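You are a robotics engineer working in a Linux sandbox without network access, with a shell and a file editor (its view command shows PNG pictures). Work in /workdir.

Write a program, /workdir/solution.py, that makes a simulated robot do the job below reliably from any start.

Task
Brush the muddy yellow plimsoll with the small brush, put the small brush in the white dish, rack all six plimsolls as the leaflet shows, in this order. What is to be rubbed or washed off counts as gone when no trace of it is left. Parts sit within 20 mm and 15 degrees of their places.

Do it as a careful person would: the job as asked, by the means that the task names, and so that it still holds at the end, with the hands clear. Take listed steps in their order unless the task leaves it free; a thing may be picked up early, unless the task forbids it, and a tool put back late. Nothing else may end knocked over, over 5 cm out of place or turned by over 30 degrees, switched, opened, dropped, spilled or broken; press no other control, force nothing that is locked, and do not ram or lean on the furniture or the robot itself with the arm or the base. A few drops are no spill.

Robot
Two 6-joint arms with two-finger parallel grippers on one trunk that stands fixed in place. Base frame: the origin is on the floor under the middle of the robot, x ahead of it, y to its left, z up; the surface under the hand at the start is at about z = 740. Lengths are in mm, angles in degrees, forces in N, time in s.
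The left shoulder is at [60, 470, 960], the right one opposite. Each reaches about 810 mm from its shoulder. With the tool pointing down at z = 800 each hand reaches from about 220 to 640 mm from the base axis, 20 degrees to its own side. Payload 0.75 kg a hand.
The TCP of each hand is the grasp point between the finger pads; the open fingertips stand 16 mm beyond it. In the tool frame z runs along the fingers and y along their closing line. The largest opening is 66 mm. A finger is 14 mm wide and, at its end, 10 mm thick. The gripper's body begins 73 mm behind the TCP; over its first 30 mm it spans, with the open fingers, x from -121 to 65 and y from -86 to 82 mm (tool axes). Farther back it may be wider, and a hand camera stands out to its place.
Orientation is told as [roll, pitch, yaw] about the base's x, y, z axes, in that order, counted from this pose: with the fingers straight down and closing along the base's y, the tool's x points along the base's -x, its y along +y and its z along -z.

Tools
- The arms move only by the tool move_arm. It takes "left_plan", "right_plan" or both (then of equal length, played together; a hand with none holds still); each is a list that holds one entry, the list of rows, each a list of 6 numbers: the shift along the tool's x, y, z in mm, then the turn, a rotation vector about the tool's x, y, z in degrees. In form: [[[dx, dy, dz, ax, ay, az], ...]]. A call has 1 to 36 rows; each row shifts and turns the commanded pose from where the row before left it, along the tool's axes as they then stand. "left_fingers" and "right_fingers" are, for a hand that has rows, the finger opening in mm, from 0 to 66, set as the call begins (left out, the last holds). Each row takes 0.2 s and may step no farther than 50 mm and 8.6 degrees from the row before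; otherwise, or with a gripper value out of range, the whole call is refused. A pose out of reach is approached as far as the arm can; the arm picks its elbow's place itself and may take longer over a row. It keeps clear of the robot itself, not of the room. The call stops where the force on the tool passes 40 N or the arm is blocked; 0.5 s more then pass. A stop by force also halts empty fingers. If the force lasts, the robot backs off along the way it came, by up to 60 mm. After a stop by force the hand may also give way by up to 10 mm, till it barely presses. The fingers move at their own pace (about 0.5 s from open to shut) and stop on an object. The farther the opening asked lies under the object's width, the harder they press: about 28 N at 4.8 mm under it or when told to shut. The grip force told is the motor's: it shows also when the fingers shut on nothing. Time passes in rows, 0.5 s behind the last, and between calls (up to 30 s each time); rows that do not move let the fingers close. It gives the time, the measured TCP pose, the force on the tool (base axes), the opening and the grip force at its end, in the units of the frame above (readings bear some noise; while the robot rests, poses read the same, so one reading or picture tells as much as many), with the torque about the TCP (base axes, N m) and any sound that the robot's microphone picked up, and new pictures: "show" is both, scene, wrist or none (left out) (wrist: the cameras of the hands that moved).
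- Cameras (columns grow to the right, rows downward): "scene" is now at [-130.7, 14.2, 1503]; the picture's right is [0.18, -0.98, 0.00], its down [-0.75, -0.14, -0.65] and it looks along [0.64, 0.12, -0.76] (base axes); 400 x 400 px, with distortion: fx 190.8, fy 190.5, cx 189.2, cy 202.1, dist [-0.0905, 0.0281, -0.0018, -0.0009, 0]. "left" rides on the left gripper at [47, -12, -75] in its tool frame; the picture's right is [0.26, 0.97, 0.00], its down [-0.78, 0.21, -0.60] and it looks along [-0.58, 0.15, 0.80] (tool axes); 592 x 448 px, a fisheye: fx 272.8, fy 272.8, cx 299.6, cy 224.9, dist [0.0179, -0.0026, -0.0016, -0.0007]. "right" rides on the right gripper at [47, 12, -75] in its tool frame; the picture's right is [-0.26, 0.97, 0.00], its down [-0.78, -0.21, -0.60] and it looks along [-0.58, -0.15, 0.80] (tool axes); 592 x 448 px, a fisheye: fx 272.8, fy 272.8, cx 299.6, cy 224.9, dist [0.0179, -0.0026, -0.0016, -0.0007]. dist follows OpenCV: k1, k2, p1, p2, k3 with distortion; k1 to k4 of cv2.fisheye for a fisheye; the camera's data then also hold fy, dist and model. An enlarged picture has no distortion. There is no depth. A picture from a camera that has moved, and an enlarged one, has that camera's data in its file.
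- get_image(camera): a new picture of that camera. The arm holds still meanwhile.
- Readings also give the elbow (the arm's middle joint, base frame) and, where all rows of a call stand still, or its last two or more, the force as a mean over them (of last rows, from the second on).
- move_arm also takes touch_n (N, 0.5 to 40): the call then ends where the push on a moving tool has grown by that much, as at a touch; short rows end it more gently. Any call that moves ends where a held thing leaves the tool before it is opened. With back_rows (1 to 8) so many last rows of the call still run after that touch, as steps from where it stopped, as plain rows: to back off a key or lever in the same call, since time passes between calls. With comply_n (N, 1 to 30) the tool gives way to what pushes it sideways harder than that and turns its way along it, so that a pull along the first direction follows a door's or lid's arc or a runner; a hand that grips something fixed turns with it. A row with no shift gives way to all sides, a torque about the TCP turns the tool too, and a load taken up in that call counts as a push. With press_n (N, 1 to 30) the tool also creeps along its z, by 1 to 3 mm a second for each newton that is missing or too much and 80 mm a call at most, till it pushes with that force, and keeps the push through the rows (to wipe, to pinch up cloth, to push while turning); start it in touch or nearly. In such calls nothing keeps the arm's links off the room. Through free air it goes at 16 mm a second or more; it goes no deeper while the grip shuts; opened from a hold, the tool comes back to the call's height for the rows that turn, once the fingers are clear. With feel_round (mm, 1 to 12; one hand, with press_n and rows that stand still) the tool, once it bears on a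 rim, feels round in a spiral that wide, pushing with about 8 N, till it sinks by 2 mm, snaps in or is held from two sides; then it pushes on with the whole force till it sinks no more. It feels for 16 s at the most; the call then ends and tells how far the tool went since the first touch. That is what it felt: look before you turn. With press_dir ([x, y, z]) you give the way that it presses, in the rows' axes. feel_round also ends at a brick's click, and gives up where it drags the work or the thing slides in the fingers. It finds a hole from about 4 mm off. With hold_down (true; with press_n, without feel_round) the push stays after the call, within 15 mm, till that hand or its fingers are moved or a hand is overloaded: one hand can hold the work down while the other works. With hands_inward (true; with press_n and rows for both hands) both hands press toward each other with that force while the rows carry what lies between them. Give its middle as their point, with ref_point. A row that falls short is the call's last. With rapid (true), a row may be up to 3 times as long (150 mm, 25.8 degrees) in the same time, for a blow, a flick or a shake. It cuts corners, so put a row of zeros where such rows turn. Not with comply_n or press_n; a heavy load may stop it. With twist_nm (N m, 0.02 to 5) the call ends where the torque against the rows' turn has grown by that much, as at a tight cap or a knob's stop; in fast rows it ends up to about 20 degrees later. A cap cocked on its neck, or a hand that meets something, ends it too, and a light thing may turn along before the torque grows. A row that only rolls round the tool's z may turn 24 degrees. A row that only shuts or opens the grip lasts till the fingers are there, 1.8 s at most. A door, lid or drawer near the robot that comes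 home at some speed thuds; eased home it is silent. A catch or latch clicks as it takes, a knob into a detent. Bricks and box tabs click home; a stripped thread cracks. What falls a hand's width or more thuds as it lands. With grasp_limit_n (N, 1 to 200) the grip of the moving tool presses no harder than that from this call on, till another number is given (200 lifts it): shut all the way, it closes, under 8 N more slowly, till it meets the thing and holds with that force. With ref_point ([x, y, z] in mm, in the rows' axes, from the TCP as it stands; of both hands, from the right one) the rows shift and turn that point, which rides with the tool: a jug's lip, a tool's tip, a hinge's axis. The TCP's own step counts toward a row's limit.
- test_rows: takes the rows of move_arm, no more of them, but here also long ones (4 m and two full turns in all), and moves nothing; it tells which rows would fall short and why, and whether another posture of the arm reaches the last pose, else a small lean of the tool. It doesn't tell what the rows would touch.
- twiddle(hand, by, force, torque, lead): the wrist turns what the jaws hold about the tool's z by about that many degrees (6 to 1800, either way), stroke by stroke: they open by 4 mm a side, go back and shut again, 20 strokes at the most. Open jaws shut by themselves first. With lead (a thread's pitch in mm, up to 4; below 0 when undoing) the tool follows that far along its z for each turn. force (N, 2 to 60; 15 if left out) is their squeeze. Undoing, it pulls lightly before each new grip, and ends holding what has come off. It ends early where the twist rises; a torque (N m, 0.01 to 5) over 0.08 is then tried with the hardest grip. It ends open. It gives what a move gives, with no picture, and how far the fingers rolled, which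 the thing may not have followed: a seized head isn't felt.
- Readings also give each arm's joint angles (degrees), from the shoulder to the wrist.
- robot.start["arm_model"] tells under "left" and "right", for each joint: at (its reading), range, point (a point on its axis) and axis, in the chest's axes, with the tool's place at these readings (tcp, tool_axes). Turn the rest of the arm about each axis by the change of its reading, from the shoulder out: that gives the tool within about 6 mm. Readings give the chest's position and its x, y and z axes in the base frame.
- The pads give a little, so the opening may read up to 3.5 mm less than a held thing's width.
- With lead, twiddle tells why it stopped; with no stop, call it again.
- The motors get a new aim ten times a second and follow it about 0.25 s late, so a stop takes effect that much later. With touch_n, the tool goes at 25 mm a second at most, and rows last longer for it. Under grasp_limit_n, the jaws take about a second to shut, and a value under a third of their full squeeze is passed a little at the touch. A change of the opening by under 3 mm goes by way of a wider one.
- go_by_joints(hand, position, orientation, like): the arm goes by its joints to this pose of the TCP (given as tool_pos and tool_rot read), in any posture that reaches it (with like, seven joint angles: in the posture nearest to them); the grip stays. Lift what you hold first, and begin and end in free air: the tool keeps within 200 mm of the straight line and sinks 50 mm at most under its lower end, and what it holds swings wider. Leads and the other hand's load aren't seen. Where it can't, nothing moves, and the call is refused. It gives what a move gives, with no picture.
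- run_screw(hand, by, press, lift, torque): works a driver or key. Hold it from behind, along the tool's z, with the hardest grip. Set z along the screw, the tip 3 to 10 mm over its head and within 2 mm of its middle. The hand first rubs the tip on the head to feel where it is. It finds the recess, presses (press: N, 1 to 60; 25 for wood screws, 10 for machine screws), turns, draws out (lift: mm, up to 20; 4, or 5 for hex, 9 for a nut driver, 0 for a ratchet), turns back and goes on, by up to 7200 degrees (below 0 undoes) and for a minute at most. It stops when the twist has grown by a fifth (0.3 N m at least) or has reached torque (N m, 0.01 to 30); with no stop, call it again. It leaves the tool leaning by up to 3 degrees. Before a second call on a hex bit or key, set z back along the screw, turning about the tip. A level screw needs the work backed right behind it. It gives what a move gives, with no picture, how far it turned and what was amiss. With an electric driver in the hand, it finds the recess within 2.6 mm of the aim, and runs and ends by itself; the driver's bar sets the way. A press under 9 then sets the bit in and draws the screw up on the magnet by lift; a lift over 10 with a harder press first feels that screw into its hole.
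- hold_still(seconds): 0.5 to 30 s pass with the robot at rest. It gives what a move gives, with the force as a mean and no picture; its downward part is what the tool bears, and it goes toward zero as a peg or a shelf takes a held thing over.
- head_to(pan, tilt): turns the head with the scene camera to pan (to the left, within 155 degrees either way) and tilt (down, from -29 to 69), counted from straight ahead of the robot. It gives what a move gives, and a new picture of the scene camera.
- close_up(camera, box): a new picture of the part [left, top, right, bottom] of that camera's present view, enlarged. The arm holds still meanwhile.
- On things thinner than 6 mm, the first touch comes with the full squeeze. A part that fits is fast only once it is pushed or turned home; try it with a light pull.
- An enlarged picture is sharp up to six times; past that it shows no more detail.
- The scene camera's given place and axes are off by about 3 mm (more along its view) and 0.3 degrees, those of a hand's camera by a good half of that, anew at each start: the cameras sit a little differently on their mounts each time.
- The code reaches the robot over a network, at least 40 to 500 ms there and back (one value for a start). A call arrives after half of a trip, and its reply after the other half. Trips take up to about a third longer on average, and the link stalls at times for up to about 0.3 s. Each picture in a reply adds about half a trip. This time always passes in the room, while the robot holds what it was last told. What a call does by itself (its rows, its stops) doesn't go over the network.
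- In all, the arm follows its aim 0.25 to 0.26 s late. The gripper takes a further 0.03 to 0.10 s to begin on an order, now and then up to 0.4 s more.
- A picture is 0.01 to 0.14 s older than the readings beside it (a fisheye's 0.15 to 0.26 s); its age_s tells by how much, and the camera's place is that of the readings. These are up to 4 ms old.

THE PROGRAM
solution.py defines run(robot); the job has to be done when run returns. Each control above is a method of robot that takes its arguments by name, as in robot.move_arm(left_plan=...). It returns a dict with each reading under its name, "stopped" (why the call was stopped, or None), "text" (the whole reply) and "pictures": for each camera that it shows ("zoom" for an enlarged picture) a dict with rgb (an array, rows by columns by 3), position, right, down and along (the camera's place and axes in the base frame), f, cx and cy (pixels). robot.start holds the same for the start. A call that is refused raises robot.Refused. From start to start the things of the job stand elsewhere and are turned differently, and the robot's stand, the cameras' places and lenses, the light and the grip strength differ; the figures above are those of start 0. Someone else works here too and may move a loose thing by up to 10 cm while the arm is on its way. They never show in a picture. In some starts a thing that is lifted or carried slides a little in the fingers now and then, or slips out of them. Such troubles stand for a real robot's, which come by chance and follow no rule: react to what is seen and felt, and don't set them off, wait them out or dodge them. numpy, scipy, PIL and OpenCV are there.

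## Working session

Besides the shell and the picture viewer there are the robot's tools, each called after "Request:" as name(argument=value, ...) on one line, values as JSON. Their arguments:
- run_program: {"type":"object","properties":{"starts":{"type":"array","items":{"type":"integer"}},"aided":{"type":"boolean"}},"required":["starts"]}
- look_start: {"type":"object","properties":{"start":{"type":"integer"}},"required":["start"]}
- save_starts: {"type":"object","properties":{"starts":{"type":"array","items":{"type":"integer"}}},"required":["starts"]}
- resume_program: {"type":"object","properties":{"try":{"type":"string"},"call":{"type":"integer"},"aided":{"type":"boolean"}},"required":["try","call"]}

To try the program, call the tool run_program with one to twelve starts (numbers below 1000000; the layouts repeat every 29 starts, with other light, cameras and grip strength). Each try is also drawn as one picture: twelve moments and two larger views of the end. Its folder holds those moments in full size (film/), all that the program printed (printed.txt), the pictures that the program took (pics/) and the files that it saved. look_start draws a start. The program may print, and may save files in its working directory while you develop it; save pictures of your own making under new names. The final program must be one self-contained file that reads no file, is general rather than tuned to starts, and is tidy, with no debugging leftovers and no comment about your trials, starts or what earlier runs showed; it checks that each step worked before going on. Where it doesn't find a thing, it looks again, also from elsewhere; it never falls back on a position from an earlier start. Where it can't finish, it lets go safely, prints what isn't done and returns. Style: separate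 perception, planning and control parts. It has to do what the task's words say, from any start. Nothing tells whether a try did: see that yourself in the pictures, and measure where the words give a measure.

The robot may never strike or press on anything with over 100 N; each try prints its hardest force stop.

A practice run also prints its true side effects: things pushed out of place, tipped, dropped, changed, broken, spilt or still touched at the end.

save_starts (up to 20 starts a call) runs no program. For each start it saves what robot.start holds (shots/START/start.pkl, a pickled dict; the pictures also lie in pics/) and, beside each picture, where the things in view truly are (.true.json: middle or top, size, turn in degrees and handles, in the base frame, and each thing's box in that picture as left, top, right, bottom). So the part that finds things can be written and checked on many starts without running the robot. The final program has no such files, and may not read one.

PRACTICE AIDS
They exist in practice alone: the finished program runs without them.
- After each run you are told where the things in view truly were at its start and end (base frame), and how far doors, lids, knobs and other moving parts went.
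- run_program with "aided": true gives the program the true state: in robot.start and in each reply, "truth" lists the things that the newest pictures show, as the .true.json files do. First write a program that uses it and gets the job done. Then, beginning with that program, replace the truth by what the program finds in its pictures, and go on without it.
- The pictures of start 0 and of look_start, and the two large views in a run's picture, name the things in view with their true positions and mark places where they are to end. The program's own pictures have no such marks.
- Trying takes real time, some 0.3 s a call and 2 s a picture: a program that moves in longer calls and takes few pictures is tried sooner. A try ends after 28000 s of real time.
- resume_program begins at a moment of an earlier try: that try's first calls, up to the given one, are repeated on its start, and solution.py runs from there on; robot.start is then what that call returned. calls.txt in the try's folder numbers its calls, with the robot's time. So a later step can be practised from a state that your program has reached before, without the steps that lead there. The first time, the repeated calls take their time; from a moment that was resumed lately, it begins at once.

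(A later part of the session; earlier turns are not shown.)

```bash
cd /workdir; cat src/p3_perception.py
```

```text
# =============================================================================
# Perception: pictures
# =============================================================================

TABLE_COLOUR = np.array([100.0, 79.0, 65.0])
TABLE_TOP = grid(np.arange(200, 600, 9), np.arange(-400, 620, 9), [TABLE_Z])


def ramp(value, low, high):
    return np.clip((value - low) / (high - low), 0, 1).astype(np.float32)


def tints_of(rgb, table):
    """How much each pixel looks like each material, from 0 to 1, with the table's colour as white balance."""
    gain = TABLE_COLOUR / (table + 1)
    gain = np.clip(gain / gain[1], 0.87, 1.15) * np.clip(gain[1], 0.8, 1.3)
    r, g, b = np.moveaxis((cv2.GaussianBlur(rgb.astype(np.float32), (0, 0), 0.7) + 1) * gain, -1, 0)
    value = np.maximum(np.maximum(r, g), b) + 25
    hue = (g - b) / np.maximum(r - b, 1)
    return {"red": ramp((r - np.maximum(g, b)) / value, 0.22, 0.58) * ramp(hue, 0.42, 0.3),
            "yellow": ramp((np.minimum(r, g) - b) / value, 0.15, 0.6),
            "blue": ramp((b - np.maximum(r, g)) / value, 0, 0.33),
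            "steel": ramp((g - r) / value, -0.13, 0.02) * ramp(g, 0, 110),
            "wood": ramp((r - b) / (value - 9), 0.345, 0.5) * ramp(abs(hue - 0.44), 0.24, 0.14),
            "white": ramp(np.minimum(np.minimum(r, g), b), 90, 160)}


def sample(image, pixels, outside=0):
    """An image's values at any array of pixel positions."""
    flat_pixels = pixels.reshape(-1, 2).astype(np.float32)
    padded = np.pad(flat_pixels, ((0, -len(flat_pixels) % 512 + 512), (0, 0))).reshape(-1, 512, 2)
    values = cv2.remap(image, padded, None, cv2.INTER_LINEAR, borderValue=outside)
    return values.reshape(-1, *image.shape[2:])[:len(flat_pixels)].reshape(pixels.shape[:-1] + image.shape[2:])


def pose_read(reply, hand):
    pose = shift(*reply[f"{hand}_tool_pos"])
    pose[:3, :3] = Rotation.from_euler("xyz", reply[f"{hand}_tool_rot"], degrees=True).as_matrix()
    return pose @ POINTING_DOWN


class Stance:
    """What the motors of one arm read."""

    def __init__(self, reply, hand):
        self.tool = pose_read(reply, hand)
        self.opening = float(reply[f"{hand}_gripper_width"])
        self.force = np.array(reply[f"{hand}_ft_force"], float)
        self.joints = np.delete(np.array(reply[f"{hand}_joint angles"], float), 2)
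        finer = joints_for(hand, self.tool)
        if finer is not None and abs(finer - self.joints).max() < 0.5:
            self.joints = finer
        self.remainder = inverse(tool_at(hand, self.joints)) @ self.tool


class View:
    """One picture, its lens, and how the arms stood when it was taken."""

    def __init__(self, camera, picture, stances):
        self.camera, self.rgb, self.stances = camera, picture["rgb"], dict(stances)
        self.pose = shift(*picture["position"])
        self.pose[:3, :3] = np.array([picture["right"], picture["down"], picture["along"]]).T
        self.focal = np.array([picture["f"], picture.get("fy", picture["f"])])
        self.centre = np.array([picture["cx"], picture["cy"]])
        self.fisheye = picture.get("model") == "fisheye"
        self.distortion = picture.get("dist")
        self.tints, self.covered = None, None

    def pixels(self, points):
        """Where points, told in the camera's frame, show in the picture."""
        xy, depth, k = points[..., :2], points[..., 2:], self.distortion
        if self.fisheye:
            off = np.linalg.norm(xy, axis=-1, keepdims=True) + 1e-9
            angle = np.arctan2(off, depth)
            return xy / off * angle * np.polyval([*k[3::-1], 1], angle ** 2) * self.focal + self.centre
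        xy = xy / np.maximum(depth, 1e-3)
        if k is not None:
            xy = xy * np.polyval([k[1], k[0], 1], (xy ** 2).sum(-1, keepdims=True))
        return xy * self.focal + self.centre

    def cover(self, parts):
        """Blank out the robot's own parts, given as (pose in the camera's frame, solid)."""
        mask = np.zeros(self.rgb.shape[:2], np.uint8)
        for pose, solid in parts:
            corners = carry(pose, solid.corners)
            points = np.vstack([corners, (corners[:, None] / 2 + corners / 2).reshape(-1, 3)])
            points = points[unit(points)[:, Z] > (0.0 if self.fisheye else 0.3)]
            if len(points) > 2:
                outline = cv2.convexHull(np.clip(self.pixels(points), -9000, 9000).astype(np.int32))
                cv2.fillConvexPoly(mask, outline, 1)
        if self.fisheye:
            rows, columns = np.indices(mask.shape)
            mask[np.hypot(columns - self.centre[X], rows - self.centre[Y]) > 1.06 * self.focal[X]] = 1
        self.covered = cv2.dilate(mask, np.ones((7, 7))).astype(np.float32)

    def find_edges(self, tint, points, outward, along, radius):
        """Seek the fall of a tint across expected edges: (in sight, found, pixels, directions)."""
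        at = self.pixels(points)
        tangent = unit(self.pixels(points + unit(along) / 2) - at)
        normal = tangent[:, ::-1] * (-1, 1)
        normal *= np.sign((normal * (self.pixels(points + unit(outward) / 2) - at)).sum(1))[:, None]
        steps = np.arange(-radius - 3, radius + 4)
        line = at[:, None] + normal[:, None] * steps[:, None]
        value, covered = sample(self.tints[tint], line), sample(self.covered, line, 1) > 0
        fall = (value[:, 1:-5] / 2 + value[:, 2:-4] - value[:, 4:-2] - value[:, 5:-1] / 2) / 1.5
        fall[covered[:, 1:-5] | covered[:, 5:-1]] = 0
        steps = steps[3:-3]
        best = np.clip(np.argmax(fall * (1 - 0.4 * (steps / radius) ** 2), 1), 1, len(steps) - 2)
        before, peak, after = (fall[np.arange(len(at)), best + k] for k in (-1, 0, 1))
        offset = steps[best] + np.clip((before - after) / 2 / np.minimum(before - 2 * peak + after, -1e-6), -1, 1)
        in_sight = ~covered[:, radius + 1:radius + 6].any(1)
        return in_sight, in_sight & (peak > 0.25), at + normal * offset[:, None], normal

    def score(self, marks, poses):
        """How well the picture bears out a shape's marks, for each of many poses in the camera's frame."""
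        total = 0
        for tint, weight, points in marks:
            placed = np.einsum("nij,mj->nmi", poses[:, :3, :3], points) + poses[:, None, :3, 3]
            total = total + weight * sample(self.tints[tint], self.pixels(placed)).mean(1)
        return total


# =============================================================================
# Perception: the model of the room
# =============================================================================

@dataclass
class Thing:
    name: str
    shape: object
    anchor: np.ndarray      # rough pose, in the base frame or, while held, in the tool's
    hand: str = None        # the hand that holds it
    loose: bool = False     # it has slid or swung so far that it may fall


@dataclass
class Fit:
    """The outcome of fitting the model to a picture."""
    values: np.ndarray
    spread: np.ndarray
    counts: dict            # per thing: outline points found, and expected in sight

    def share(self, name):
        found, expected = self.counts.get(name, (0, 0))
        return found / max(expected, 1)

    def shows(self, name, least=0.55, points=22):
        return self.counts.get(name, (0, 0))[0] >= points and self.share(name) > least

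    def lacks(self, name):
        return self.counts.get(name, (0, 0))[1] >= 40 and self.share(name) < 0.4


class World:
    """A Kalman filter over the things' poses, the scene camera's mount and the arms' errors.

    An arm has 18 values: joint offsets, the pose of its shoulder and of its camera's mount.
    """

    ARM_SPREAD = [1, 0.7, 0.7, 3, 3, 2] + [9, 6, 4, 0.5, 0.5, 0.5] + [1.7, 1.7, 1.5, 0.2, 0.2, 0.2]
    SCENE_SPREAD = [3, 3, 5, 0.35, 0.35, 0.35]
    JITTER = [0.5, 0.5, 0.5, 0.12, 0.12, 0.12]
    UNKNOWN, FOUND, LET_GO = [15, 15, 0.4, 0.3, 0.3, 12], [4, 4, 0.6, 0.5, 0.5, 4], [4, 4, 2, 1, 1, 4]
    IN_HAND, NUDGED, SHOVED = [5, 1.5, 5, 3, 8, 3], [2.5, 2.5, 0, 0, 0, 2.5], [7, 7, 0, 0, 0, 6]
    DRIFT, SLIDE, LYING = [0.3, 0.3, 0, 0, 0, 0.3], [2, 0.3, 2, 0.7, 4, 0.7], [0, 0, 2, 4, 4, 0]

    def __init__(self):
        self.values, self.spread = np.zeros(0), np.zeros((0, 0))
        self.slots, self.things, self.stances = {}, {}, {}
        self.ground, self.mounts, self.last_seen = None, {}, {}
        self.reset("jitter", self.JITTER)
        self.reset("scene", self.SCENE_SPREAD)
        for hand in HANDS:
            self.reset(hand, self.ARM_SPREAD)

    def reset(self, name, spread):
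        if name not in self.slots:
            self.slots[name] = np.arange(len(spread)) + len(self.values)
            self.values, self.spread = np.pad(self.values, (0, len(spread))), np.pad(self.spread, (0, len(spread)))
        slot = self.slots[name]
        self.values[slot] = self.spread[slot] = self.spread[:, slot] = 0
        self.spread[slot, slot] = np.square(spread)

    def put(self, name, shape, anchor, spread, hand=None):
        self.things[name] = Thing(name, shape, anchor, hand)
        self.reset(name, np.maximum(spread, self.LYING) if isinstance(shape, Tipped) else spread)

    def note_ground(self):
        """The table, which stands square to the robot, is known to reach as far as things stand on it."""
        corners = np.vstack([carry(pose, solid.corners) for pose, solid in self.solids(self.things)])
        self.ground = box(*np.c_[corners.min(0), corners.max(0)][:2], (0, 2 * TABLE_Z))

    @contextmanager
    def supposing(self, name, pose):
        """Let a thing stand elsewhere for a moment, to plan ahead."""
        thing, values = self.things[name], self.values.copy()
        self.things[name], self.values[self.slots[name]] = Thing(name, thing.shape, pose), 0
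        try:
            yield
        finally:
            self.things[name], self.values = thing, values

    def loosen(self, name, spread):
        """The thing may have moved by about so much."""
        self.spread[self.slots[name], self.slots[name]] += np.square(spread)

    def forget(self, name):
        self.last_seen[name] = self.pose(name)[:3, 3]
        del self.things[name]

    def held_by(self, hand):
        return next((name for name, thing in self.things.items() if thing.hand == hand), None)

    # ---- poses

    def shoulder_error(self, hand, values):
        return nudge(SHOULDER[hand], values[self.slots[hand]][6:12]) @ inverse(SHOULDER[hand])

    def tool_for(self, hand, joints, values=None):
        """Where the tool truly is when the joints read so."""
        values = self.values if values is None else values
        return self.shoulder_error(hand, values) @ tool_at(hand, joints + values[self.slots[hand]][:6])

    def joints_for(self, hand, tool):
        """What the joints have to read for the tool to be truly there, or None."""
        joints = joints_for(hand, inverse(self.shoulder_error(hand, self.values)) @ tool)
        return None if joints is None else joints - self.values[self.slots[hand]][:6]

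    def tool(self, hand, stances=None, values=None):
        stance = (stances or self.stances)[hand]
        return self.tool_for(hand, stance.joints, values) @ stance.remainder

    def grip(self, name, values=None):
        """A thing's pose in its parent frame: the tool's while held, else the base's."""
        return nudge(self.things[name].anchor, (self.values if values is None else values)[self.slots[name]])

    def pose(self, name, stances=None, values=None):
        hand, pose = self.things[name].hand, self.grip(name, values)
        return self.tool(hand, stances, values) @ pose if hand else pose

    def camera(self, view, values=None):
        values = self.values if values is None else values
        pose = view.pose
        if view.camera in HANDS:
            mount = inverse(view.stances[view.camera].tool) @ pose
            pose = self.tool(view.camera, view.stances, values) @ nudge(mount, values[self.slots[view.camera]][12:])
        else:
            pose = pose @ nudge(np.eye(4), values[self.slots["scene"]])
        return nudge(pose, values[self.slots["jitter"]])

    def solids(self, names, stances=None, values=None):
        poses = {name: self.pose(name, stances, values) for name in names}
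        return [(poses[name], solid) for name in names for solid in self.things[name].shape.solids]

    def arm_solids(self, hand, stances=None):
        stance, tool = (stances or self.stances)[hand], self.tool(hand, stances)
        return (finger_solids(tool, stance.opening) + [(tool, solid) for solid in HAND_BODY]
                + [(link, ARM_LINK) for link in arm_frames(hand, stance.joints)[:2]])

    def view(self, camera, picture):
        view = View(camera, picture, self.stances)
        self.reset("jitter", self.JITTER)
        parts = []
        for hand in HANDS:
            solids = self.arm_solids(hand)
            parts += solids[:len(FINGERS)] if hand == camera else solids
        to_camera = inverse(self.camera(view))
        view.cover([(to_camera @ pose, solid) for pose, solid in parts])
        view.tints = tints_of(view.rgb, self.table_colour(view))
        return view

    def unhidden(self, view, points, names):
        """Those of the points that none of the named things hides from the camera."""
        eye = self.camera(view)[:3, 3]
        for pose, solid in self.solids(names, view.stances):
            points = points[~solid.hides(carry(inverse(pose), eye), carry(inverse(pose), points))]
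        return points

    def table_colour(self, view):
        """The colour of the bare table in a picture."""
        camera = self.camera(view)
        points = TABLE_TOP[(TABLE_TOP - camera[:3, 3]) @ camera[:3, Z] > 0]
        points = points[sample(view.covered, view.pixels(carry(inverse(camera), points)), 1) == 0]
        points = self.unhidden(view, points[::len(points) // 600 + 1], self.things)
        if len(points) < 12:
            return TABLE_COLOUR
        return np.median(sample(view.rgb, view.pixels(carry(inverse(camera), points))), axis=0)

    # ---- fitting

    def seen_from(self, view, names, values):
        to_camera = inverse(self.camera(view, values))
        return np.array([to_camera @ self.pose(name, view.stances, values) for name in names])

    def match(self, view, name, values, radius, solids):
        """A thing's outline points with the edges found for them, and how many should be in sight."""
        local = self.seen_from(view, [name], values)[0]
        pose, eye = self.pose(name, view.stances, values), self.camera(view, values)[:3, 3]
        rows, expected = [], 0
        for tint, points, outward, along in self.things[name].shape.edges(inverse(local)[:3, 3]):
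            in_sight, found, pixels, normals = view.find_edges(
                tint, carry(local, points), outward @ local[:3, :3].T, along @ local[:3, :3].T, radius)
            placed = carry(pose, points)
            for back, solid in solids:
                if in_sight.any():
                    in_sight[in_sight] = ~solid.hides(carry(back, eye), carry(back, placed[in_sight]), 1.5)
            rows.append(np.c_[points, pixels, normals][found & in_sight])
            expected += int(in_sight.sum())
        return np.vstack(rows), expected

    def fit(self, view, names, radii, start=None):
        """Fit the cameras' errors and the named things to the picture's edges; changes nothing."""
        values = self.values.copy() if start is None else start
        prior = np.linalg.inv(self.spread)
        arms = {view.camera} | {self.things[name].hand for name in names} - {None}
        free = np.concatenate([self.slots[key] for key in ("jitter", *arms, *names)])
        for radius in radii:
            solids = {name: [(inverse(pose), solid) for pose, solid in self.solids([name], view.stances, values)]
                      for name in self.things}
            matches = [self.match(view, name, values, radius,
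                                  [s for key in solids if key != name for s in solids[key]]) for name in names]
            rows = np.vstack([found for found, _ in matches])
            owner = np.repeat(np.arange(len(names)), [len(found) for found, _ in matches])
            points, pixels, normals = np.c_[rows[:, :3], np.ones(len(rows))], rows[:, 3:5], rows[:, 5:]
            poses = self.seen_from(view, names, values)
            changes = np.array([self.seen_from(view, names, values + 0.01 * (np.arange(len(values)) == k)) - poses
                                for k in free]) / 0.01
            local = np.einsum("nij,nj->ni", poses[owner, :3], points)
            at = view.pixels(local)
            slope = np.stack([((view.pixels(local + 0.01 * e) - at) * normals).sum(1) / 0.01 for e in np.eye(3)], 1)
            jacobian = np.zeros((len(rows), len(values)))
            jacobian[:, free] = np.einsum("ni,knij,nj->nk", slope, changes[:, owner, :3], points)
            grain = np.hypot(1.0, 0.6 * view.focal[X] / np.linalg.norm(local, axis=1))
            misses, step = ((at - pixels) * normals).sum(1), np.zeros(len(values))
            for _ in range(4):
                left = misses + jacobian @ step
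                weight = 1 / (1 + (left / (grain * radius / 4)) ** 2) / (2.5 * grain) ** 2
                information = prior + jacobian.T @ (jacobian * weight[:, None])
                step = -np.linalg.solve(information, jacobian.T @ (weight * misses) + prior @ (values - self.values))
            values = values + step
        good = abs(misses + jacobian @ step) < 1.3 * grain
        counts = {name: (int(good[owner == k].sum()), matches[k][1]) for k, name in enumerate(names)}
        return Fit(values, np.linalg.inv(information), counts)

    def accept(self, fit):
        self.values, self.spread = fit.values, (fit.spread + fit.spread.T) / 2

    def observe(self, view, radii=(10, 7, 5, 4), start=None):
        """Take in a picture; things that it does not bear out are left as they were."""
        for name, thing in self.things.items():
            if thing.shape is not RACK:
                self.loosen(name, self.SLIDE if thing.hand else self.DRIFT)
        first = self.fit(view, list(self.things), radii, start)
        sound = [name for name in self.things if first.share(name) > 0.45]
        if sound:
            values = first.values.copy()
            for name in set(self.things) - set(sound):
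                values[self.slots[name]] = self.values[self.slots[name]]
            second = self.fit(view, sound, radii[-2:], values)
            if sum(second.counts[name][0] for name in sound) >= 40:
                self.accept(second)
            first.counts.update(second.counts)
        return first

    def calibrate(self, view):
        """Take in a hand's picture while its camera may still be degrees off; tells if that worked."""
        names = [name for name, thing in self.things.items() if thing.shape is not LEAFLET]
        camera, angles = self.camera(view), np.arange(-10, 10.1, 1.25)
        turns = [np.r_[0, 0, 0, camera[:3, :3] @ (a, b, c)] for a in angles for b in angles for c in (-4, 0, 4)]
        to_camera = np.array([inverse(nudge(camera, step)) for step in turns])
        scores = sum(view.score(self.things[name].shape.marks, to_camera @ self.pose(name, view.stances))
                     for name in names)
        start = self.values.copy()
        start[self.slots["jitter"]] = turns[np.argmax(scores)]
        trial = self.fit(view, names, (18, 14, 10, 7, 5, 4), start)
        found, expected = np.sum(list(trial.counts.values()), axis=0)
        if found < 150 or found < 0.55 * expected:
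            return False
        self.observe(view, (5, 4), trial.values)
        return True

    # ---- searching

    def guesses(self, view, name, shape, level, count=5):
        """The likeliest poses of a shape in the free room on a level."""
        tint, anchor = shape.anchor
        camera = self.camera(view)
        to_camera = inverse(camera)
        xs, ys = np.meshgrid(np.arange(120, 1000, 6.0), np.arange(-700, 850, 6.0))
        spots = np.c_[xs.ravel(), ys.ravel(), np.full(xs.size, level + anchor[Z])]
        strength = sample(cv2.dilate(view.tints[tint], np.ones((3, 3))), view.pixels(carry(to_camera, spots)))
        spots = spots[(strength > 0.45) & (unit(camera[:3, 3] - spots)[:, Z] > 0.4)]
        spots = self.unhidden(view, spots, self.others(name))
        spots = spots[::len(spots) // 2000 + 1]
        poses, scores = [], []
        for yaw in shape.yaws if len(spots) else ():
            turned = np.tile(turn(Z, yaw), (len(spots), 1, 1))
            turned[:, :3, 3] += spots - carry(turn(Z, yaw), anchor)
            poses.append(turned)
            scores.append(view.score(shape.marks, to_camera @ turned))
        if not poses:
            return []
        poses, scores, best = np.concatenate(poses), np.concatenate(scores), []
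        for _ in range(12 * count):
            pose = poses[np.argmax(scores)]
            if len(best) == count or scores.max() < 0.15:
                break
            free = self.vacant(name, shape, pose, 12)
            best += [pose] * free
            near = np.linalg.norm(poses[:, :3, 3] - pose[:3, 3], axis=1) < (25 if free else 10)
            alike = poses[:, :3, X] @ pose[:3, X]
            scores[near & ((abs(alike) if isinstance(shape, Slab) else alike) > 0.5)] = 0
        return best

    def try_at(self, view, name, shape, pose, spread=UNKNOWN, hand=None):
        """The pose that a thing settles to from a guess, and its Fit; changes nothing."""
        saved = self.values.copy(), self.spread.copy(), dict(self.slots), dict(self.things)
        self.put(name, shape, pose, spread, hand)
        fit = self.fit(view, [name], (14, 10, 7, 5, 4))
        pose = self.grip(name, fit.values)
        self.values, self.spread, self.slots, self.things = saved
        return pose, fit

    def others(self, name):
        """The known things that a thing can't share its room with."""
        return [key for key in self.things if key != name and {key, name} != {"brush", "dish"}]

    def over_rack(self, pose):
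        return "rack" in self.things and (
            abs((inverse(self.pose("rack")) @ pose)[:2, 3]) < (RACK.HALF_DEPTH + 10, RACK.HALF_WIDTH + 10)).all()

    def vacant(self, name, shape, pose, overlap):
        """Whether a thing can rest there: not in mid-air, and not where another known thing is."""
        if pose[Z, 3] > TABLE_Z + RACK.TOP / 2 + 10 and not self.over_rack(pose):
            return False
        points = carry(pose, np.vstack([np.vstack([solid.middle, solid.corners]) for solid in shape.solids]))
        return all(solid.distance(carry(inverse(place), points)).min() > -overlap
                   for place, solid in self.solids(self.others(name)))

    def rests(self, name):
        """(shape, level) for each way in which a thing may lie; one that has been lost may have tipped over."""
        if name not in TIPPED:
            return [(SHAPES[name], TABLE_Z)]
        shapes = [SHAPES[name]] + (TIPPED[name] if name in self.last_seen else [])
        return list(itertools.product(shapes, (TABLE_Z, TABLE_Z + RACK.TOP)))

    def search(self, view, name, least):
        """Seek a thing all over a picture; enters it if that share of its outline is borne out."""
        to_camera, found = inverse(self.camera(view)), []
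        for shape, level in self.rests(name):
            for guess in self.guesses(view, name, shape, level):
                pose, fit = self.try_at(view, name, shape, guess)
                if fit.shows(name, least, 32) and self.vacant(name, shape, pose, 7):
                    found.append((fit.share(name) + view.score(shape.marks, to_camera @ [pose])[0] / 3, shape, pose))
        if found:
            self.put(name, *max(found, key=lambda entry: entry[0])[1:], self.FOUND)
            self.accept(self.fit(view, [name], (5, 4)))
        return bool(found)

    def search_near(self, view, name, least):
        """Seek a thing that has slid or swung between the fingers, or has been shoved along the table."""
        thing, grip, best = self.things[name], self.grip(name), None
        if thing.hand:
            moves = grid(np.arange(-30, 31, 6), (-6, 0, 6, 12), np.arange(-84, 85, 7))
            poses = np.array([shift(x, 0, z) @ turn(Y, swing) @ grip for x, z, swing in moves])
            parent, spread = self.tool(thing.hand), self.IN_HAND
        else:
            moves = grid(np.arange(-42, 43, 6), np.arange(-42, 43, 6), np.arange(-40, 41, 8))
            poses = np.array([shift(x, y) @ grip @ turn(Z, yaw) for x, y, yaw in moves])
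            parent, spread = np.eye(4), self.FOUND
        scores = view.score(thing.shape.marks, inverse(self.camera(view)) @ parent @ poses)
        for _ in range(6):
            k = np.argmax(scores)
            scores[np.linalg.norm(moves - moves[k], axis=1) < 13] = -np.inf
            pose, fit = self.try_at(view, name, thing.shape, poses[k], spread, thing.hand)
            if fit.shows(name, least):
                best, least = pose, fit.share(name)
        if best is not None:
            self.put(name, thing.shape, best, spread, thing.hand)
        return best is not None

    def follow(self, view, name):
        """Take in a picture, and seek a thing round about if it fits poorly where it was thought to be."""
        fit = self.observe(view)
        if fit.share(name) < 0.74 and self.search_near(view, name, max(fit.share(name) + 0.13, 0.62)):
            fit = self.observe(view)
        return fit

    # ---- mud

    def mud(self, view, name):
        """How blotchy a shoe's white toe cap is, beyond smooth shading: 1 can just be told from clean."""
        shoe = self.things[name].shape
        x, y = np.meshgrid(np.arange(52, 72, 0.25), np.arange(-22, 22, 0.25))
        points = np.stack([x, y, griddata(shoe.toe[:, :2], shoe.toe[:, Z], (x, y), fill_value=13)], -1)
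        toe = sample(view.rgb[..., 1], view.pixels(carry(self.seen_from(view, [name], self.values)[0], points)))
        cap = (x > 58) & (np.hypot(x - 54, y + 3 * shoe.side) < 13)
        light, x, y = np.log(cv2.GaussianBlur(toe.astype(np.float32), (0, 0), 2.5) + 4)[cap], x[cap] - 60, y[cap]
        shading = np.c_[np.ones_like(x), x, y, x * x, x * y, y * y]
        return np.std(light - shading @ np.linalg.lstsq(shading, light, rcond=None)[0]) / 0.022
```

```bash
cd /workdir; cat src/p5_control.py src/p6_job.py
```

```text
# =============================================================================
# Control: the arms
# =============================================================================

BRISK, CAREFUL, SCRUBBING, CREEPING = 35.0, 14.0, 10.0, 5.0      # mm a row
MOST_ROWS, STILL = 36, [0.0] * 6
SUNK = 10.0     # how far a thing that has slid is taken to hang below its first hold


def between(a, b):
    """Joint angles in small steps from a, exclusive, to b."""
    return np.linspace(a, b, int(abs(b - a).max() / 0.5) + 2)[1:]


class Arm:
    """Turns joint paths into rows, leading each joint by the lag that its friction causes."""

    def __init__(self, hand):
        self.hand, self.opening, self.opening_sent = hand, FULLY_OPEN, None
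        self.learnt = np.zeros((2, 6))

    def lag(self, joints):
        """Command less reading when running forwards and backwards; the shoulder's grows with the reach."""
        reach = np.hypot(*(tool_at(self.hand, joints) - SHOULDER[self.hand])[:2, 3]) / 500
        return self.learnt + [[0.1, 0.35 - 0.7 * reach, 0.15, 0.2, 0.2, 0.2],
                              [-0.1, -0.25 - 1.55 * reach, -0.7, -0.2, -0.25, -0.2]]

    def rest_at(self, stance, stopped):
        """Take the command to be where the arm stands; after a stop that is only roughly so."""
        self.aim, self.aimed, self.run, self.stopped = stance.tool, stance.joints, np.zeros(6), stopped

    def rows(self, stance, path, pace):
        """Rows along the waypoints, of at most `pace` mm each and slowing down at the end."""
        aims, lead, self.run = [self.aimed], self.aimed - stance.joints, np.zeros(6)
        way = np.zeros(6)
        for a, b in zip([stance.joints] + path, path):
            self.run = np.where(self.run * (b - a) < 0, 0, self.run) + b - a
            way = np.where(abs(self.run) > 0.15, np.sign(self.run), way)
            aims += list(between(a, b) + np.select([way > 0, way < 0], self.lag(b), lead))
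        fine = [self.aim] + [tool_at(self.hand, joints) for a, b in zip(aims, aims[1:]) for joints in between(a, b)]
        steps = np.array([gap(a, b) for a, b in zip(fine, fine[1:])])
        done = np.r_[0, np.cumsum(np.maximum(steps[:, 0] / pace, steps[:, 1] / min(7.5, pace / 3)))]
        sizes = np.r_[0.5, np.ones(max(0, int(done[-1]))), 0.5, 0.2]
        rows = []
        for place in np.interp(np.cumsum(sizes) / sizes.sum() * done[-1], done, np.arange(len(fine))):
            k = min(int(place), len(fine) - 2)
            aim = blend(fine[k], fine[k + 1], place - k)
            rows.append(step_between(self.aim, aim).tolist())
            self.aim = aim
        self.aimed = aims[-1]
        return rows

    def learn(self, stance):
        """Joints that have just run some way show their lag in that direction."""
        surplus = self.aimed - stance.joints - self.lag(stance.joints)
        self.learnt = np.clip(self.learnt + np.array([self.run > 0.8, self.run < -0.8]) * surplus / 2, -0.7, 0.7)


class Motion:
    """Moves the hands and keeps the world's record of how they stand."""

    def __init__(self, robot, world, planner):
        self.robot, self.world, self.planner = robot, world, planner
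        self.arms = {hand: Arm(hand) for hand in HANDS}
        self.note(robot.start)
        for hand in HANDS:
            self.take_over(hand)

    def note(self, reply):
        self.reading, self.world.stances = reply, {hand: Stance(reply, hand) for hand in HANDS}

    def take_over(self, hand):
        """Send an arm to where it stands, which makes its commanded pose known."""
        position, orientation, joints = (list(self.reading[f"{hand}_{key}"])
                                         for key in ("tool_pos", "tool_rot", "joint angles"))
        self.arms[hand].rest_at(self.world.stances[hand], stopped=False)
        self.note(self.robot.go_by_joints(hand=hand, position=position, orientation=orientation, like=joints))

    def send(self, hand, rows, **options):
        arm = self.arms[hand]
        for first in range(0, len(rows), MOST_ROWS):
            orders = {f"{hand}_plan": [rows[first:first + MOST_ROWS]]}
            if arm.opening != arm.opening_sent:
                orders[f"{hand}_fingers"] = arm.opening_sent = float(arm.opening)
            reply = self.robot.move_arm(**orders, **options)
            self.note(reply)
            if reply["stopped"] or "out of reach" in reply["text"]:
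                arm.rest_at(self.world.stances[hand], stopped=True)
                raise Trouble(f"the {hand} arm stopped: {reply['stopped'] or 'out of reach'}")
        return reply

    def follow(self, hand, path, pace, free=True):
        """Go along joint waypoints; only moves through free air tell the joints' lag."""
        arm = self.arms[hand]
        self.send(hand, arm.rows(self.world.stances[hand], path, pace) + [STILL] * 2)
        if free and not arm.stopped:
            arm.learn(self.world.stances[hand])

    def travel(self, hand, tool):
        self.follow(hand, self.planner.route(hand, tool, self.arms[hand].opening), BRISK)

    def slide(self, hand, tool, pace=CAREFUL, free=True):
        self.follow(hand, self.planner.line(hand, [tool]), pace, free)

    def settle(self, hand, tool, pace=CAREFUL):
        """Go straight to a pose, and correct once if the hand is not there."""
        for _ in range(2):
            self.slide(hand, tool, pace)
            miss = gap(self.world.tool(hand), tool)[0]
            if miss > 12:
                raise Trouble(f"the {hand} hand is held up {miss:.0f} mm short of its aim")
            if miss < 3.5:
                return

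    def fingers(self, hand, opening):
        self.arms[hand].opening = opening
        self.send(hand, [STILL] * 4)
        return self.world.stances[hand].opening

    def rise(self, hand):
        """Draw the hand and its load up, sliding out first from under whatever is above them."""
        aside = self.planner.way_up(hand)
        if aside is None and self.world.held_by(hand):
            raise Trouble(f"the {self.world.held_by(hand)} can't be lifted from where it is")
        if aside is None:
            self.slide(hand, self.world.tool(hand) @ shift(z=-ENTRY), free=False)
        elif max(gap(aside, self.world.tool(hand))) > 1:
            self.slide(hand, raised(aside, 1), CREEPING, free=False)
        self.slide(hand, raised(self.world.tool(hand), HOVER))

    def park(self, hand):
        pose = self.planner.out_of_the_way(hand)
        if gap(self.world.tool(hand), pose)[0] > 40:
            self.travel(hand, pose)


# =============================================================================
# Control: the cameras
# =============================================================================

WORK_AREA = grid((170, 760), (-520, 720), [TABLE_Z])


class Lookout:
    """Takes pictures and keeps the world up to date with them."""

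    def __init__(self, robot, world, planner, motion):
        self.robot, self.world, self.planner, self.motion = robot, world, planner, motion
        self.head = View("scene", robot.start["pictures"]["scene"], world.stances)
        for hand in HANDS:
            camera = View(hand, robot.start["pictures"][hand], world.stances).pose
            world.mounts[hand] = inverse(pose_read(robot.start, hand)) @ camera

    def from_hand(self, hand):
        return self.world.view(hand, self.motion.send(hand, [STILL], show="wrist")["pictures"][hand])

    def zoom(self, whole, points, least):
        """An enlarged square of a camera's picture around the points, at least so many pixels wide."""
        pixels = whole.pixels(carry(inverse(self.world.camera(whole)), points))
        size = np.array(whole.rgb.shape[1::-1])
        side = min(max(least, np.ptp(pixels, axis=0).max()), size.min())
        corner = np.clip((pixels.min(0) + pixels.max(0) - side) / 2, 0, size - side)
        reply = self.robot.close_up(camera=whole.camera, box=[int(v) for v in (*corner, *(corner + side))])
        return self.world.view(whole.camera, reply["pictures"]["zoom"])

    def close_view(self, point, taken):
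        """The sharpest picture of a place from the head; one already taken, if it is well inside that."""
        for view in taken:
            pixel = view.pixels(carry(inverse(self.world.camera(view)), point))
            if abs(pixel / view.rgb.shape[1::-1] - 0.5).max() < 0.24:
                return view
        taken.append(self.zoom(self.head, [point], 66))
        return taken[-1]

    def missing(self):
        return [name for name in SHAPES if name not in self.world.things]

    def find_from_head(self, name, overview, taken):
        world, tried = self.world, []
        if name in ("rack", "leaflet"):
            return world.search(overview, name, 0.5)
        for shape, level in world.rests(name):
            for guess in world.guesses(overview, name, shape, level):
                view = self.close_view(guess[:3, 3], taken)
                if view not in tried and world.search(view, name, 0.76):
                    return True
                tried.append(view)
        return False

    def survey(self):
        """From the head: forget what is gone from its place, and seek all that isn't known."""
        world, taken = self.world, []
        for name in [name for name, thing in world.things.items() if thing.shape not in (RACK, LEAFLET)]:
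            if not world.things[name].hand:
                world.loosen(name, World.NUDGED)
                if world.observe(self.close_view(world.pose(name)[:3, 3], taken)).lacks(name):
                    world.forget(name)
        if self.missing():
            overview, seen = self.zoom(self.head, WORK_AREA, 100), len(taken)
            for name in self.missing():
                self.find_from_head(name, overview, taken)
            for view in taken[seen:]:
                world.observe(view)

    def seek_in(self, view):
        """Seek all that is missing in a hand's picture."""
        for name in self.missing():
            if name != "leaflet":
                self.world.search(view, name, 0.76)
        return not set(self.missing()) - {"leaflet"}

    def roam(self, hands):
        """Seek what is missing with the hands' cameras: where it last was, then along the rack."""
        world = self.world
        spots = [world.last_seen[name] for name in self.missing() if name in world.last_seen]
        spots += list(carry(world.pose("rack"), grid((0, -170), (-220, 220, 0, -400, 400), [0])))
        for spot in spots:
            hand = min(hands, key=lambda hand: np.linalg.norm(SHOULDER[hand][:3, 3] - spot))
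            self.motion.park(other(hand))
            for tool in self.planner.lookouts(hand, spot):
                self.motion.travel(hand, tool)
                view = self.from_hand(hand)
                world.observe(view)
                if self.seek_in(view):
                    return
        raise Trouble("not found: the " + " and the ".join(self.missing()))

    def calibrate(self, hand):
        """Learn an arm's errors, by looking from three sides at the shoes nearest to it."""
        spots = sorted((self.world.pose(name)[:3, 3] for name in PLIMSOLLS if name in self.world.things),
                       key=lambda spot: np.linalg.norm(spot - SHOULDER[hand][:3, 3]))
        known = 0
        for tool in self.planner.lookouts(hand, np.mean(spots[:3] or [self.world.pose("rack")[:3, 3]], axis=0)):
            self.motion.travel(hand, tool)
            view = self.from_hand(hand)
            known += bool(self.world.observe(view) if known else self.world.calibrate(view))
        if known < 2:
            raise Trouble(f"the {hand} camera's pictures don't match the head's")

    def check(self, hand, name, needed=True):
        """Look with the hand: a thing, and those near the hand, have to be where they are thought to be."""
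        world, view = self.world, self.from_hand(hand)
        fit = world.follow(view, name)
        if world.things[name].hand and fit.share(name) < 0.4:
            world.things[name].loose = True
            raise Trouble(f"the {name} can't be made out in the {hand} hand")
        gone = [key for key, thing in world.things.items() if thing.shape not in (RACK, LEAFLET) and not thing.hand
                and (not fit.shows(key) if key == name and needed else
                     fit.lacks(key) and np.linalg.norm((world.pose(key) - world.tool(hand))[:2, 3]) < 150)]
        if gone:
            for key in gone:
                world.forget(key)
            self.seek_in(view)
            raise Trouble("not where it was: the " + " and the ".join(gone))
        return view

    def mud_from_head(self, name):
        """How much mud the head's camera sees on a shoe's toe, with the hands out of the way."""
        for hand in HANDS:
            self.motion.park(hand)
        view = self.close_view(self.world.pose(name)[:3, 3], [])
        if not self.world.follow(view, name).shows(name):
            raise Trouble(f"the {name} is not where it was")
        return self.world.mud(view, name)

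    def mud(self, hand, name):
        """Find where a shoe has got to, and how much mud there is on its toe: with a hand's camera if it can."""
        world = self.world
        for _ in range(2):
            expected, viewpoint = world.pose(name), self.planner.viewpoint(hand, name)
            if viewpoint is None:
                break
            self.motion.travel(hand, viewpoint)
            whole = self.check(hand, name)
            close = self.zoom(whole, carry(world.pose(name), grid((5, 90), (-40, 40), [27])), 75)
            if world.observe(close).shows(name) and toe_shift(expected, world.pose(name)) < 10:
                return world.mud(close, name)
        return self.mud_from_head(name)


# =============================================================================
# Control: pushing, taking, brushing and leaving
# =============================================================================

class Handling:
    def __init__(self, world, planner, motion, lookout):
        self.world, self.planner, self.motion, self.lookout = world, planner, motion, lookout
        self.grips, self.widths = {}, {}    # per hand, as the fingers shut

    def push(self, name, push):
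        """Come in beside a thing or on its end, push or pull it, and see where it has got to."""
        world, motion, hand, before = self.world, self.motion, push.hand, self.world.pose(name)
        motion.arms[hand].opening, back = push.opening, shift(z=-ENTRY)
        motion.travel(hand, raised(push.start.where(world) @ back, 20))
        world.loosen(name, World.NUDGED)
        for stage, pace in ((back, CAREFUL), (np.eye(4), CREEPING)):
            self.lookout.check(hand, name, needed=False)
            if max(gap(before, world.pose(name))) > 4:
                return
            motion.settle(hand, push.start.where(world) @ stage, pace)
        start, end = push.start.where(world), push.end.where(world)
        if push.pinch:
< truncated lines 304-330 >
...se, width = world.pose(name), motion.fingers(hand, 0)
        if abs(width - shape.width) > 9:
            raise Trouble(f"the fingers shut to {width:.0f} mm on the {name}")
        self.grips[hand], self.widths[hand] = inverse(world.tool(hand)) @ pose, width
        world.put(name, shape, self.grips[hand], World.IN_HAND, hand)
        motion.rise(hand)
        self.check_hold(hand, name, 3)

    def check_hold(self, hand, name, play):
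        """Look at a held thing; the fingers must not have shut by more than some play since they took it."""
        if self.world.stances[hand].opening < self.widths[hand] - play:
            self.world.things[name].loose = True
            raise Trouble(f"the {name} has slid in the {hand} hand")
        self.lookout.check(hand, name)

    def tool_for(self, name, place):
        return place.where(self.world) @ inverse(self.world.grip(name))

    def lower(self, hand, name, place, heights):
        """Bring a held thing over a place and down by stages, looking before each."""
        for height in heights:
            self.check_hold(hand, name, 6)
            self.motion.settle(hand, raised(self.tool_for(name, place), height))

    def let_go(self, hand):
        """Open the fingers a little and draw them up."""
        world, name = self.world, self.world.held_by(hand)
        pose = world.pose(name)
        self.motion.fingers(hand, min(FULLY_OPEN, world.stances[hand].opening + 12))
        world.put(name, world.things[name].shape, flat(*pose[:3, 3], yaw_of(pose)), World.LET_GO)
        self.motion.slide(hand, raised(world.tool(hand), HOVER))

    def place(self, hand, name, place):
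        self.motion.travel(hand, raised(self.tool_for(name, place), HOVER))
        self.lower(hand, name, place, (30, 7))
        self.motion.slide(hand, raised(self.tool_for(name, place), -1), CREEPING, free=False)
        self.let_go(hand)
        self.lookout.check(hand, name)

    def roll_up(self, hand, name, place):
        """Set a thing down nearly upright and draw the hand off sideways; the upper finger tips it the rest."""
        world, motion = self.world, self.motion
        motion.travel(hand, raised(self.tool_for(name, place), HOVER))
        motion.settle(hand, self.tool_for(name, place))
        motion.slide(hand, raised(world.tool(hand), -self.planner.headroom(hand)), CREEPING, free=False)
        motion.fingers(hand, world.stances[hand].opening + 8)
        world.forget(name)
        away = shift(*place.where(world)[:3, :3] @ place.sweep[-1]) @ world.tool(hand)
        motion.slide(hand, raised(away, 2), CREEPING, free=False)
        motion.slide(hand, raised(away, HOVER))

    def scrub(self, hand, place, depth):
        """Bear on a place with the bristles and go to and fro; the soft joints turn depth into force."""
        self.motion.travel(hand, raised(self.tool_for("brush", place), 40))
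        self.lower(hand, "brush", place, [12])
        tool, along = raised(self.tool_for("brush", place), -depth), place.where(self.world)[:3, X] * STROKE
        self.motion.slide(hand, tool, CREEPING, free=False)
        self.world.loosen(place.base, World.SHOVED)
        strokes = [shift(*along * side) @ tool for side in (1, -1) * 3 + (0,)]
        self.motion.follow(hand, self.planner.line(hand, strokes), SCRUBBING, free=False)
        self.motion.slide(hand, raised(tool, depth + 40))

    def set_down(self, hand):
        """Lower what the hand holds till it lands, and let go; a thing that has swung levels itself."""
        name = self.world.held_by(hand)
        self.motion.slide(hand, raised(self.world.tool(hand), -self.planner.headroom(hand)), SCRUBBING, free=False)
        self.let_go(hand)
        self.world.forget(name)

    def rescue(self, hand, name):
        """Get a thing that may fall onto the table, by the shortest way and without relying on pictures."""
        world = self.world
        world.things[name] = replace(world.things[name], anchor=self.grips[hand] @ shift(z=-SUNK))
        world.reset(name, World.IN_HAND)
        if world.pose(name)[Z, 3] - self.planner.headroom(hand) > TABLE_Z + 10:
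            place = self.planner.place_nearby(name)
            if place:
                self.motion.travel(hand, raised(self.tool_for(name, place), HOVER))
        self.set_down(hand)

    def set_aside(self, hand):
        """Put what the hand holds down in a free place nearby."""
        name = self.world.held_by(hand)
        place = self.planner.place_nearby(name) if name else None
        if place:
            self.place(hand, name, place)
        elif name:
            self.set_down(hand)

    def withdraw(self, hand):
        """After trouble: see to what the hand has lost or is losing, free the fingers, and get clear."""
        world, motion, name = self.world, self.motion, self.world.held_by(hand)
        if name and world.stances[hand].opening < 15:
            print(f"the {name} has slipped out of the {hand} hand")
            world.forget(name)
        elif name and world.things[name].loose:
            self.rescue(hand, name)
        elif name and self.planner.way_up(hand) is None:
            self.set_down(hand)
        name, opening = world.held_by(hand), world.stances[hand].opening
        if not name and motion.arms[hand].opening < opening - 3:
            motion.fingers(hand, min(FULLY_OPEN, opening + 12))
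        if self.planner.obstacles([name]).clearance(world.tool(hand), self.planner.bulk(hand, opening), 40) < 35:
            motion.rise(hand)
        if motion.arms[hand].stopped:
            motion.take_over(hand)

# =============================================================================
# The job
# =============================================================================

GOALS = {"brush": [Place("dish", flat(0, 0, DISH_FLOOR, yaw)) for yaw in (0, 180)],
         **{name: [Place("rack", RACK.place_of(shoe))] for name, shoe in PLIMSOLLS.items()}}


class Job:
    def __init__(self, robot):
        self.robot, self.world = robot, World()
        self.planner = Planner(self.world)
        self.motion = Motion(robot, self.world, self.planner)
        self.lookout = Lookout(robot, self.world, self.planner, self.motion)
        self.handling = Handling(self.world, self.planner, self.motion, self.lookout)
        self.calibrated, self.muddy, self.brushing = set(), None, Brushing()

    def steps(self):
        return ([("find everything", self.take_stock), ("brush the muddy plimsoll", self.brush_shoe),
                 ("put the brush in the dish", partial(self.put_away, "brush"))]
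                + [(f"rack the {colour} plimsolls", partial(self.rack_pair, colour)) for colour in COLOURS]
                + [("see that all is in its place", self.look_over)])

    def persist(self, step, tries=12):
        """Do a step; after trouble, take stock and go on with it, unless the same trouble keeps coming."""
        troubles = []
        while len(troubles) < tries and not (len(troubles) >= 4 and len(set(troubles[-4:])) == 1):
            try:
                if troubles:
                    self.recover()
                step()
                return True
            except (Trouble, self.robot.Refused) as trouble:
                print("trouble:", trouble)
                troubles.append(str(trouble))
        return False

    def recover(self):
        for hand in HANDS:
            self.planner.setbacks.append((hand, self.world.tool(hand)))
            self.handling.withdraw(hand)
        self.take_stock()

    def take_stock(self):
        """Know where everything is, and stand up what has tipped over."""
        for _ in range(4):
            self.find_all()
            tipped = [name for name, thing in self.world.things.items()
                      if isinstance(thing.shape, Tipped) and not self.in_place(name)]
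            if not tipped:
                return
            self.stand_up(tipped[0])
        raise Trouble(f"the {tipped[0]} does not stay upright")

    def find_all(self):
        """Find the things that aren't known, and the arms' errors."""
        for hand in HANDS:
            if not self.world.held_by(hand):
                self.motion.arms[hand].opening = FULLY_OPEN
            self.motion.park(hand)
        self.lookout.survey()
        if "rack" in self.lookout.missing():
            raise Trouble("the rack was not found")
        for hand in sorted(set(HANDS) - self.calibrated):
            self.motion.park(other(hand))
            self.lookout.calibrate(hand)
            self.calibrated.add(hand)
        if set(self.lookout.missing()) - {"leaflet"}:
            self.empty_hands()
            self.lookout.roam(HANDS)
        if self.world.ground is None:
            self.world.note_ground()

    def empty_hands(self):
        for hand in HANDS:
            self.handling.set_aside(hand)

    def make_room(self, name):
        """Push a thing, if need be, to where the fingers get round it; shoes that hinder that go first."""
        pusher = None
        for _ in range(20):
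            if self.planner.taking(name, self.planner.options(name)).min() < 5:
                return
            pusher = pusher if pusher and pusher.holds_good() else PushPlanner(self.planner, name)
            push = pusher.plan()
            clearing = None if push and push.prospect < 50 else self.planner.clearing_leg(name)
            if clearing:
                pusher, (shoe, leg) = None, clearing
                self.take(shoe, leg)
                self.handling.place(leg.hand, shoe, leg.place)
            elif push:
                self.motion.park(other(push.hand))
                self.handling.push(name, push)
            else:
                return

    def take(self, name, leg):
        """Get a thing into the hand that is to carry it along a leg."""
        if leg.hand is None:
            raise Trouble(f"no way was found to move the {name}")
        self.motion.park(other(leg.hand))
        if not self.world.held_by(leg.hand):
            self.handling.pick(leg.hand, name, leg.grasp)

    def stand_up(self, name):
        self.empty_hands()
        self.make_room(name)
        if isinstance(self.world.things[name].shape, Tipped):
            leg = self.planner.righting_leg(name)
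            self.take(name, leg)
            self.handling.roll_up(leg.hand, name, leg.place)

    def fetch(self, name, goals):
        """Get a thing into a hand that can bring it to one of the goals; returns that last leg."""
        for _ in range(4):
            self.make_room(name)
            if isinstance(self.world.things[name].shape, Tipped):
                raise Trouble(f"the {name} lies on its side")
            leg = self.planner.next_leg(name, goals())
            self.take(name, leg)
            if leg.final:
                return leg
            self.handling.place(leg.hand, name, leg.place)
        raise Trouble(f"the {name} gets no nearer to its place")

    def move(self, name, goals):
        leg = self.fetch(name, lambda: goals)
        self.handling.place(leg.hand, name, leg.place)

    def fetch_brush(self):
        """Get the brush into a hand that can brush with it, moving the shoe first if that is easier."""
        places = partial(self.planner.brushing_places, self.muddy)
        if self.world.things["brush"].hand:
            leg = self.planner.straight_leg("brush", self.planner.options("brush")[:1], 0, places(), HARDLY)
            if leg.hand:
                return leg
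        self.empty_hands()
        self.make_room("brush")
        stop = self.planner.brushing_stop(self.muddy)
        if stop:
            self.move(self.muddy, [stop])
        return self.fetch("brush", places)

    def brush_shoe(self):
        """Brush the toe a few strokes at a time, and look at it after each touch."""
        brushing = self.brushing
        if self.muddy is None:
            yellow = [name for name, shoe in PLIMSOLLS.items() if shoe.colour == "yellow"]
            self.muddy = max(yellow, key=self.lookout.mud_from_head)
        while not brushing.done():
            if brushing.touches > 24:
                raise Trouble("mud still shows on the plimsoll")
            leg = self.fetch_brush()
            if brushing.mud is None:
                self.motion.travel(leg.hand, raised(self.handling.tool_for("brush", leg.place), HOVER))
                brushing.mud = self.lookout.mud(leg.hand, self.muddy)
            before = self.world.pose(self.muddy)
            self.handling.scrub(leg.hand, leg.place, brushing.depth)
            brushing.note(self.lookout.mud(leg.hand, self.muddy), toe_shift(before, self.world.pose(self.muddy)))

    def in_place(self, name):
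        """Whether the brushing is done and the brush lies within the dish, or a shoe stands in its place."""
        world, thing = self.world, self.world.things[name]
        if thing.hand:
            return False
        if name == "brush":
            outline = carry(inverse(world.pose("dish")) @ world.pose(name), thing.shape.skin) * (1, 1, 0)
            return self.brushing.done() and DISH.solids[0].distance(outline + (0, 0, 8)).max() < -3
        far, turned = gap(GOALS[name][0].where(world), world.pose(name))
        return thing.shape is SHAPES[name] and far < 12 and turned < 10

    def put_away(self, name):
        if not self.in_place(name):
            self.move(name, GOALS[name])
        if not self.in_place(name):
            raise Trouble(f"the {name} has not stayed in its place")

    def rack_pair(self, colour):
        """Rack the two shoes of a colour: first one that is held, else the one nearer to its place."""
        def way(name):
            far = gap(GOALS[name][0].where(self.world), self.world.pose(name))[0]
            return 0 if self.world.things[name].hand else far

        for name in sorted((name for name, shoe in PLIMSOLLS.items() if shoe.colour == colour), key=way):
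            self.put_away(name)

    def look_over(self):
        """With the hands clear, see that everything is in its place, and put back what isn't."""
        for _ in range(3):
            self.take_stock()
            astray = sorted((name for name in GOALS if not self.in_place(name)),
                            key=lambda name: not self.world.things[name].hand)
            if not astray:
                return
            for name in astray:
                self.put_away(name)
        raise Trouble("things do not stay in their places")

    def give_up(self):
        """Set down whatever is held, and take the hands out of the way."""
        for hand in HANDS:
            self.persist(partial(self.handling.set_aside, hand), 2)
            self.persist(partial(self.motion.park, hand), 2)


def run(robot):
    job = Job(robot)
    steps = job.steps()
    for done, (title, step) in enumerate(steps):
        if not job.persist(step):
            job.give_up()
            print("Not done:", "; ".join(title for title, _ in steps[done:]))
            return
    print("The job is done.")
```

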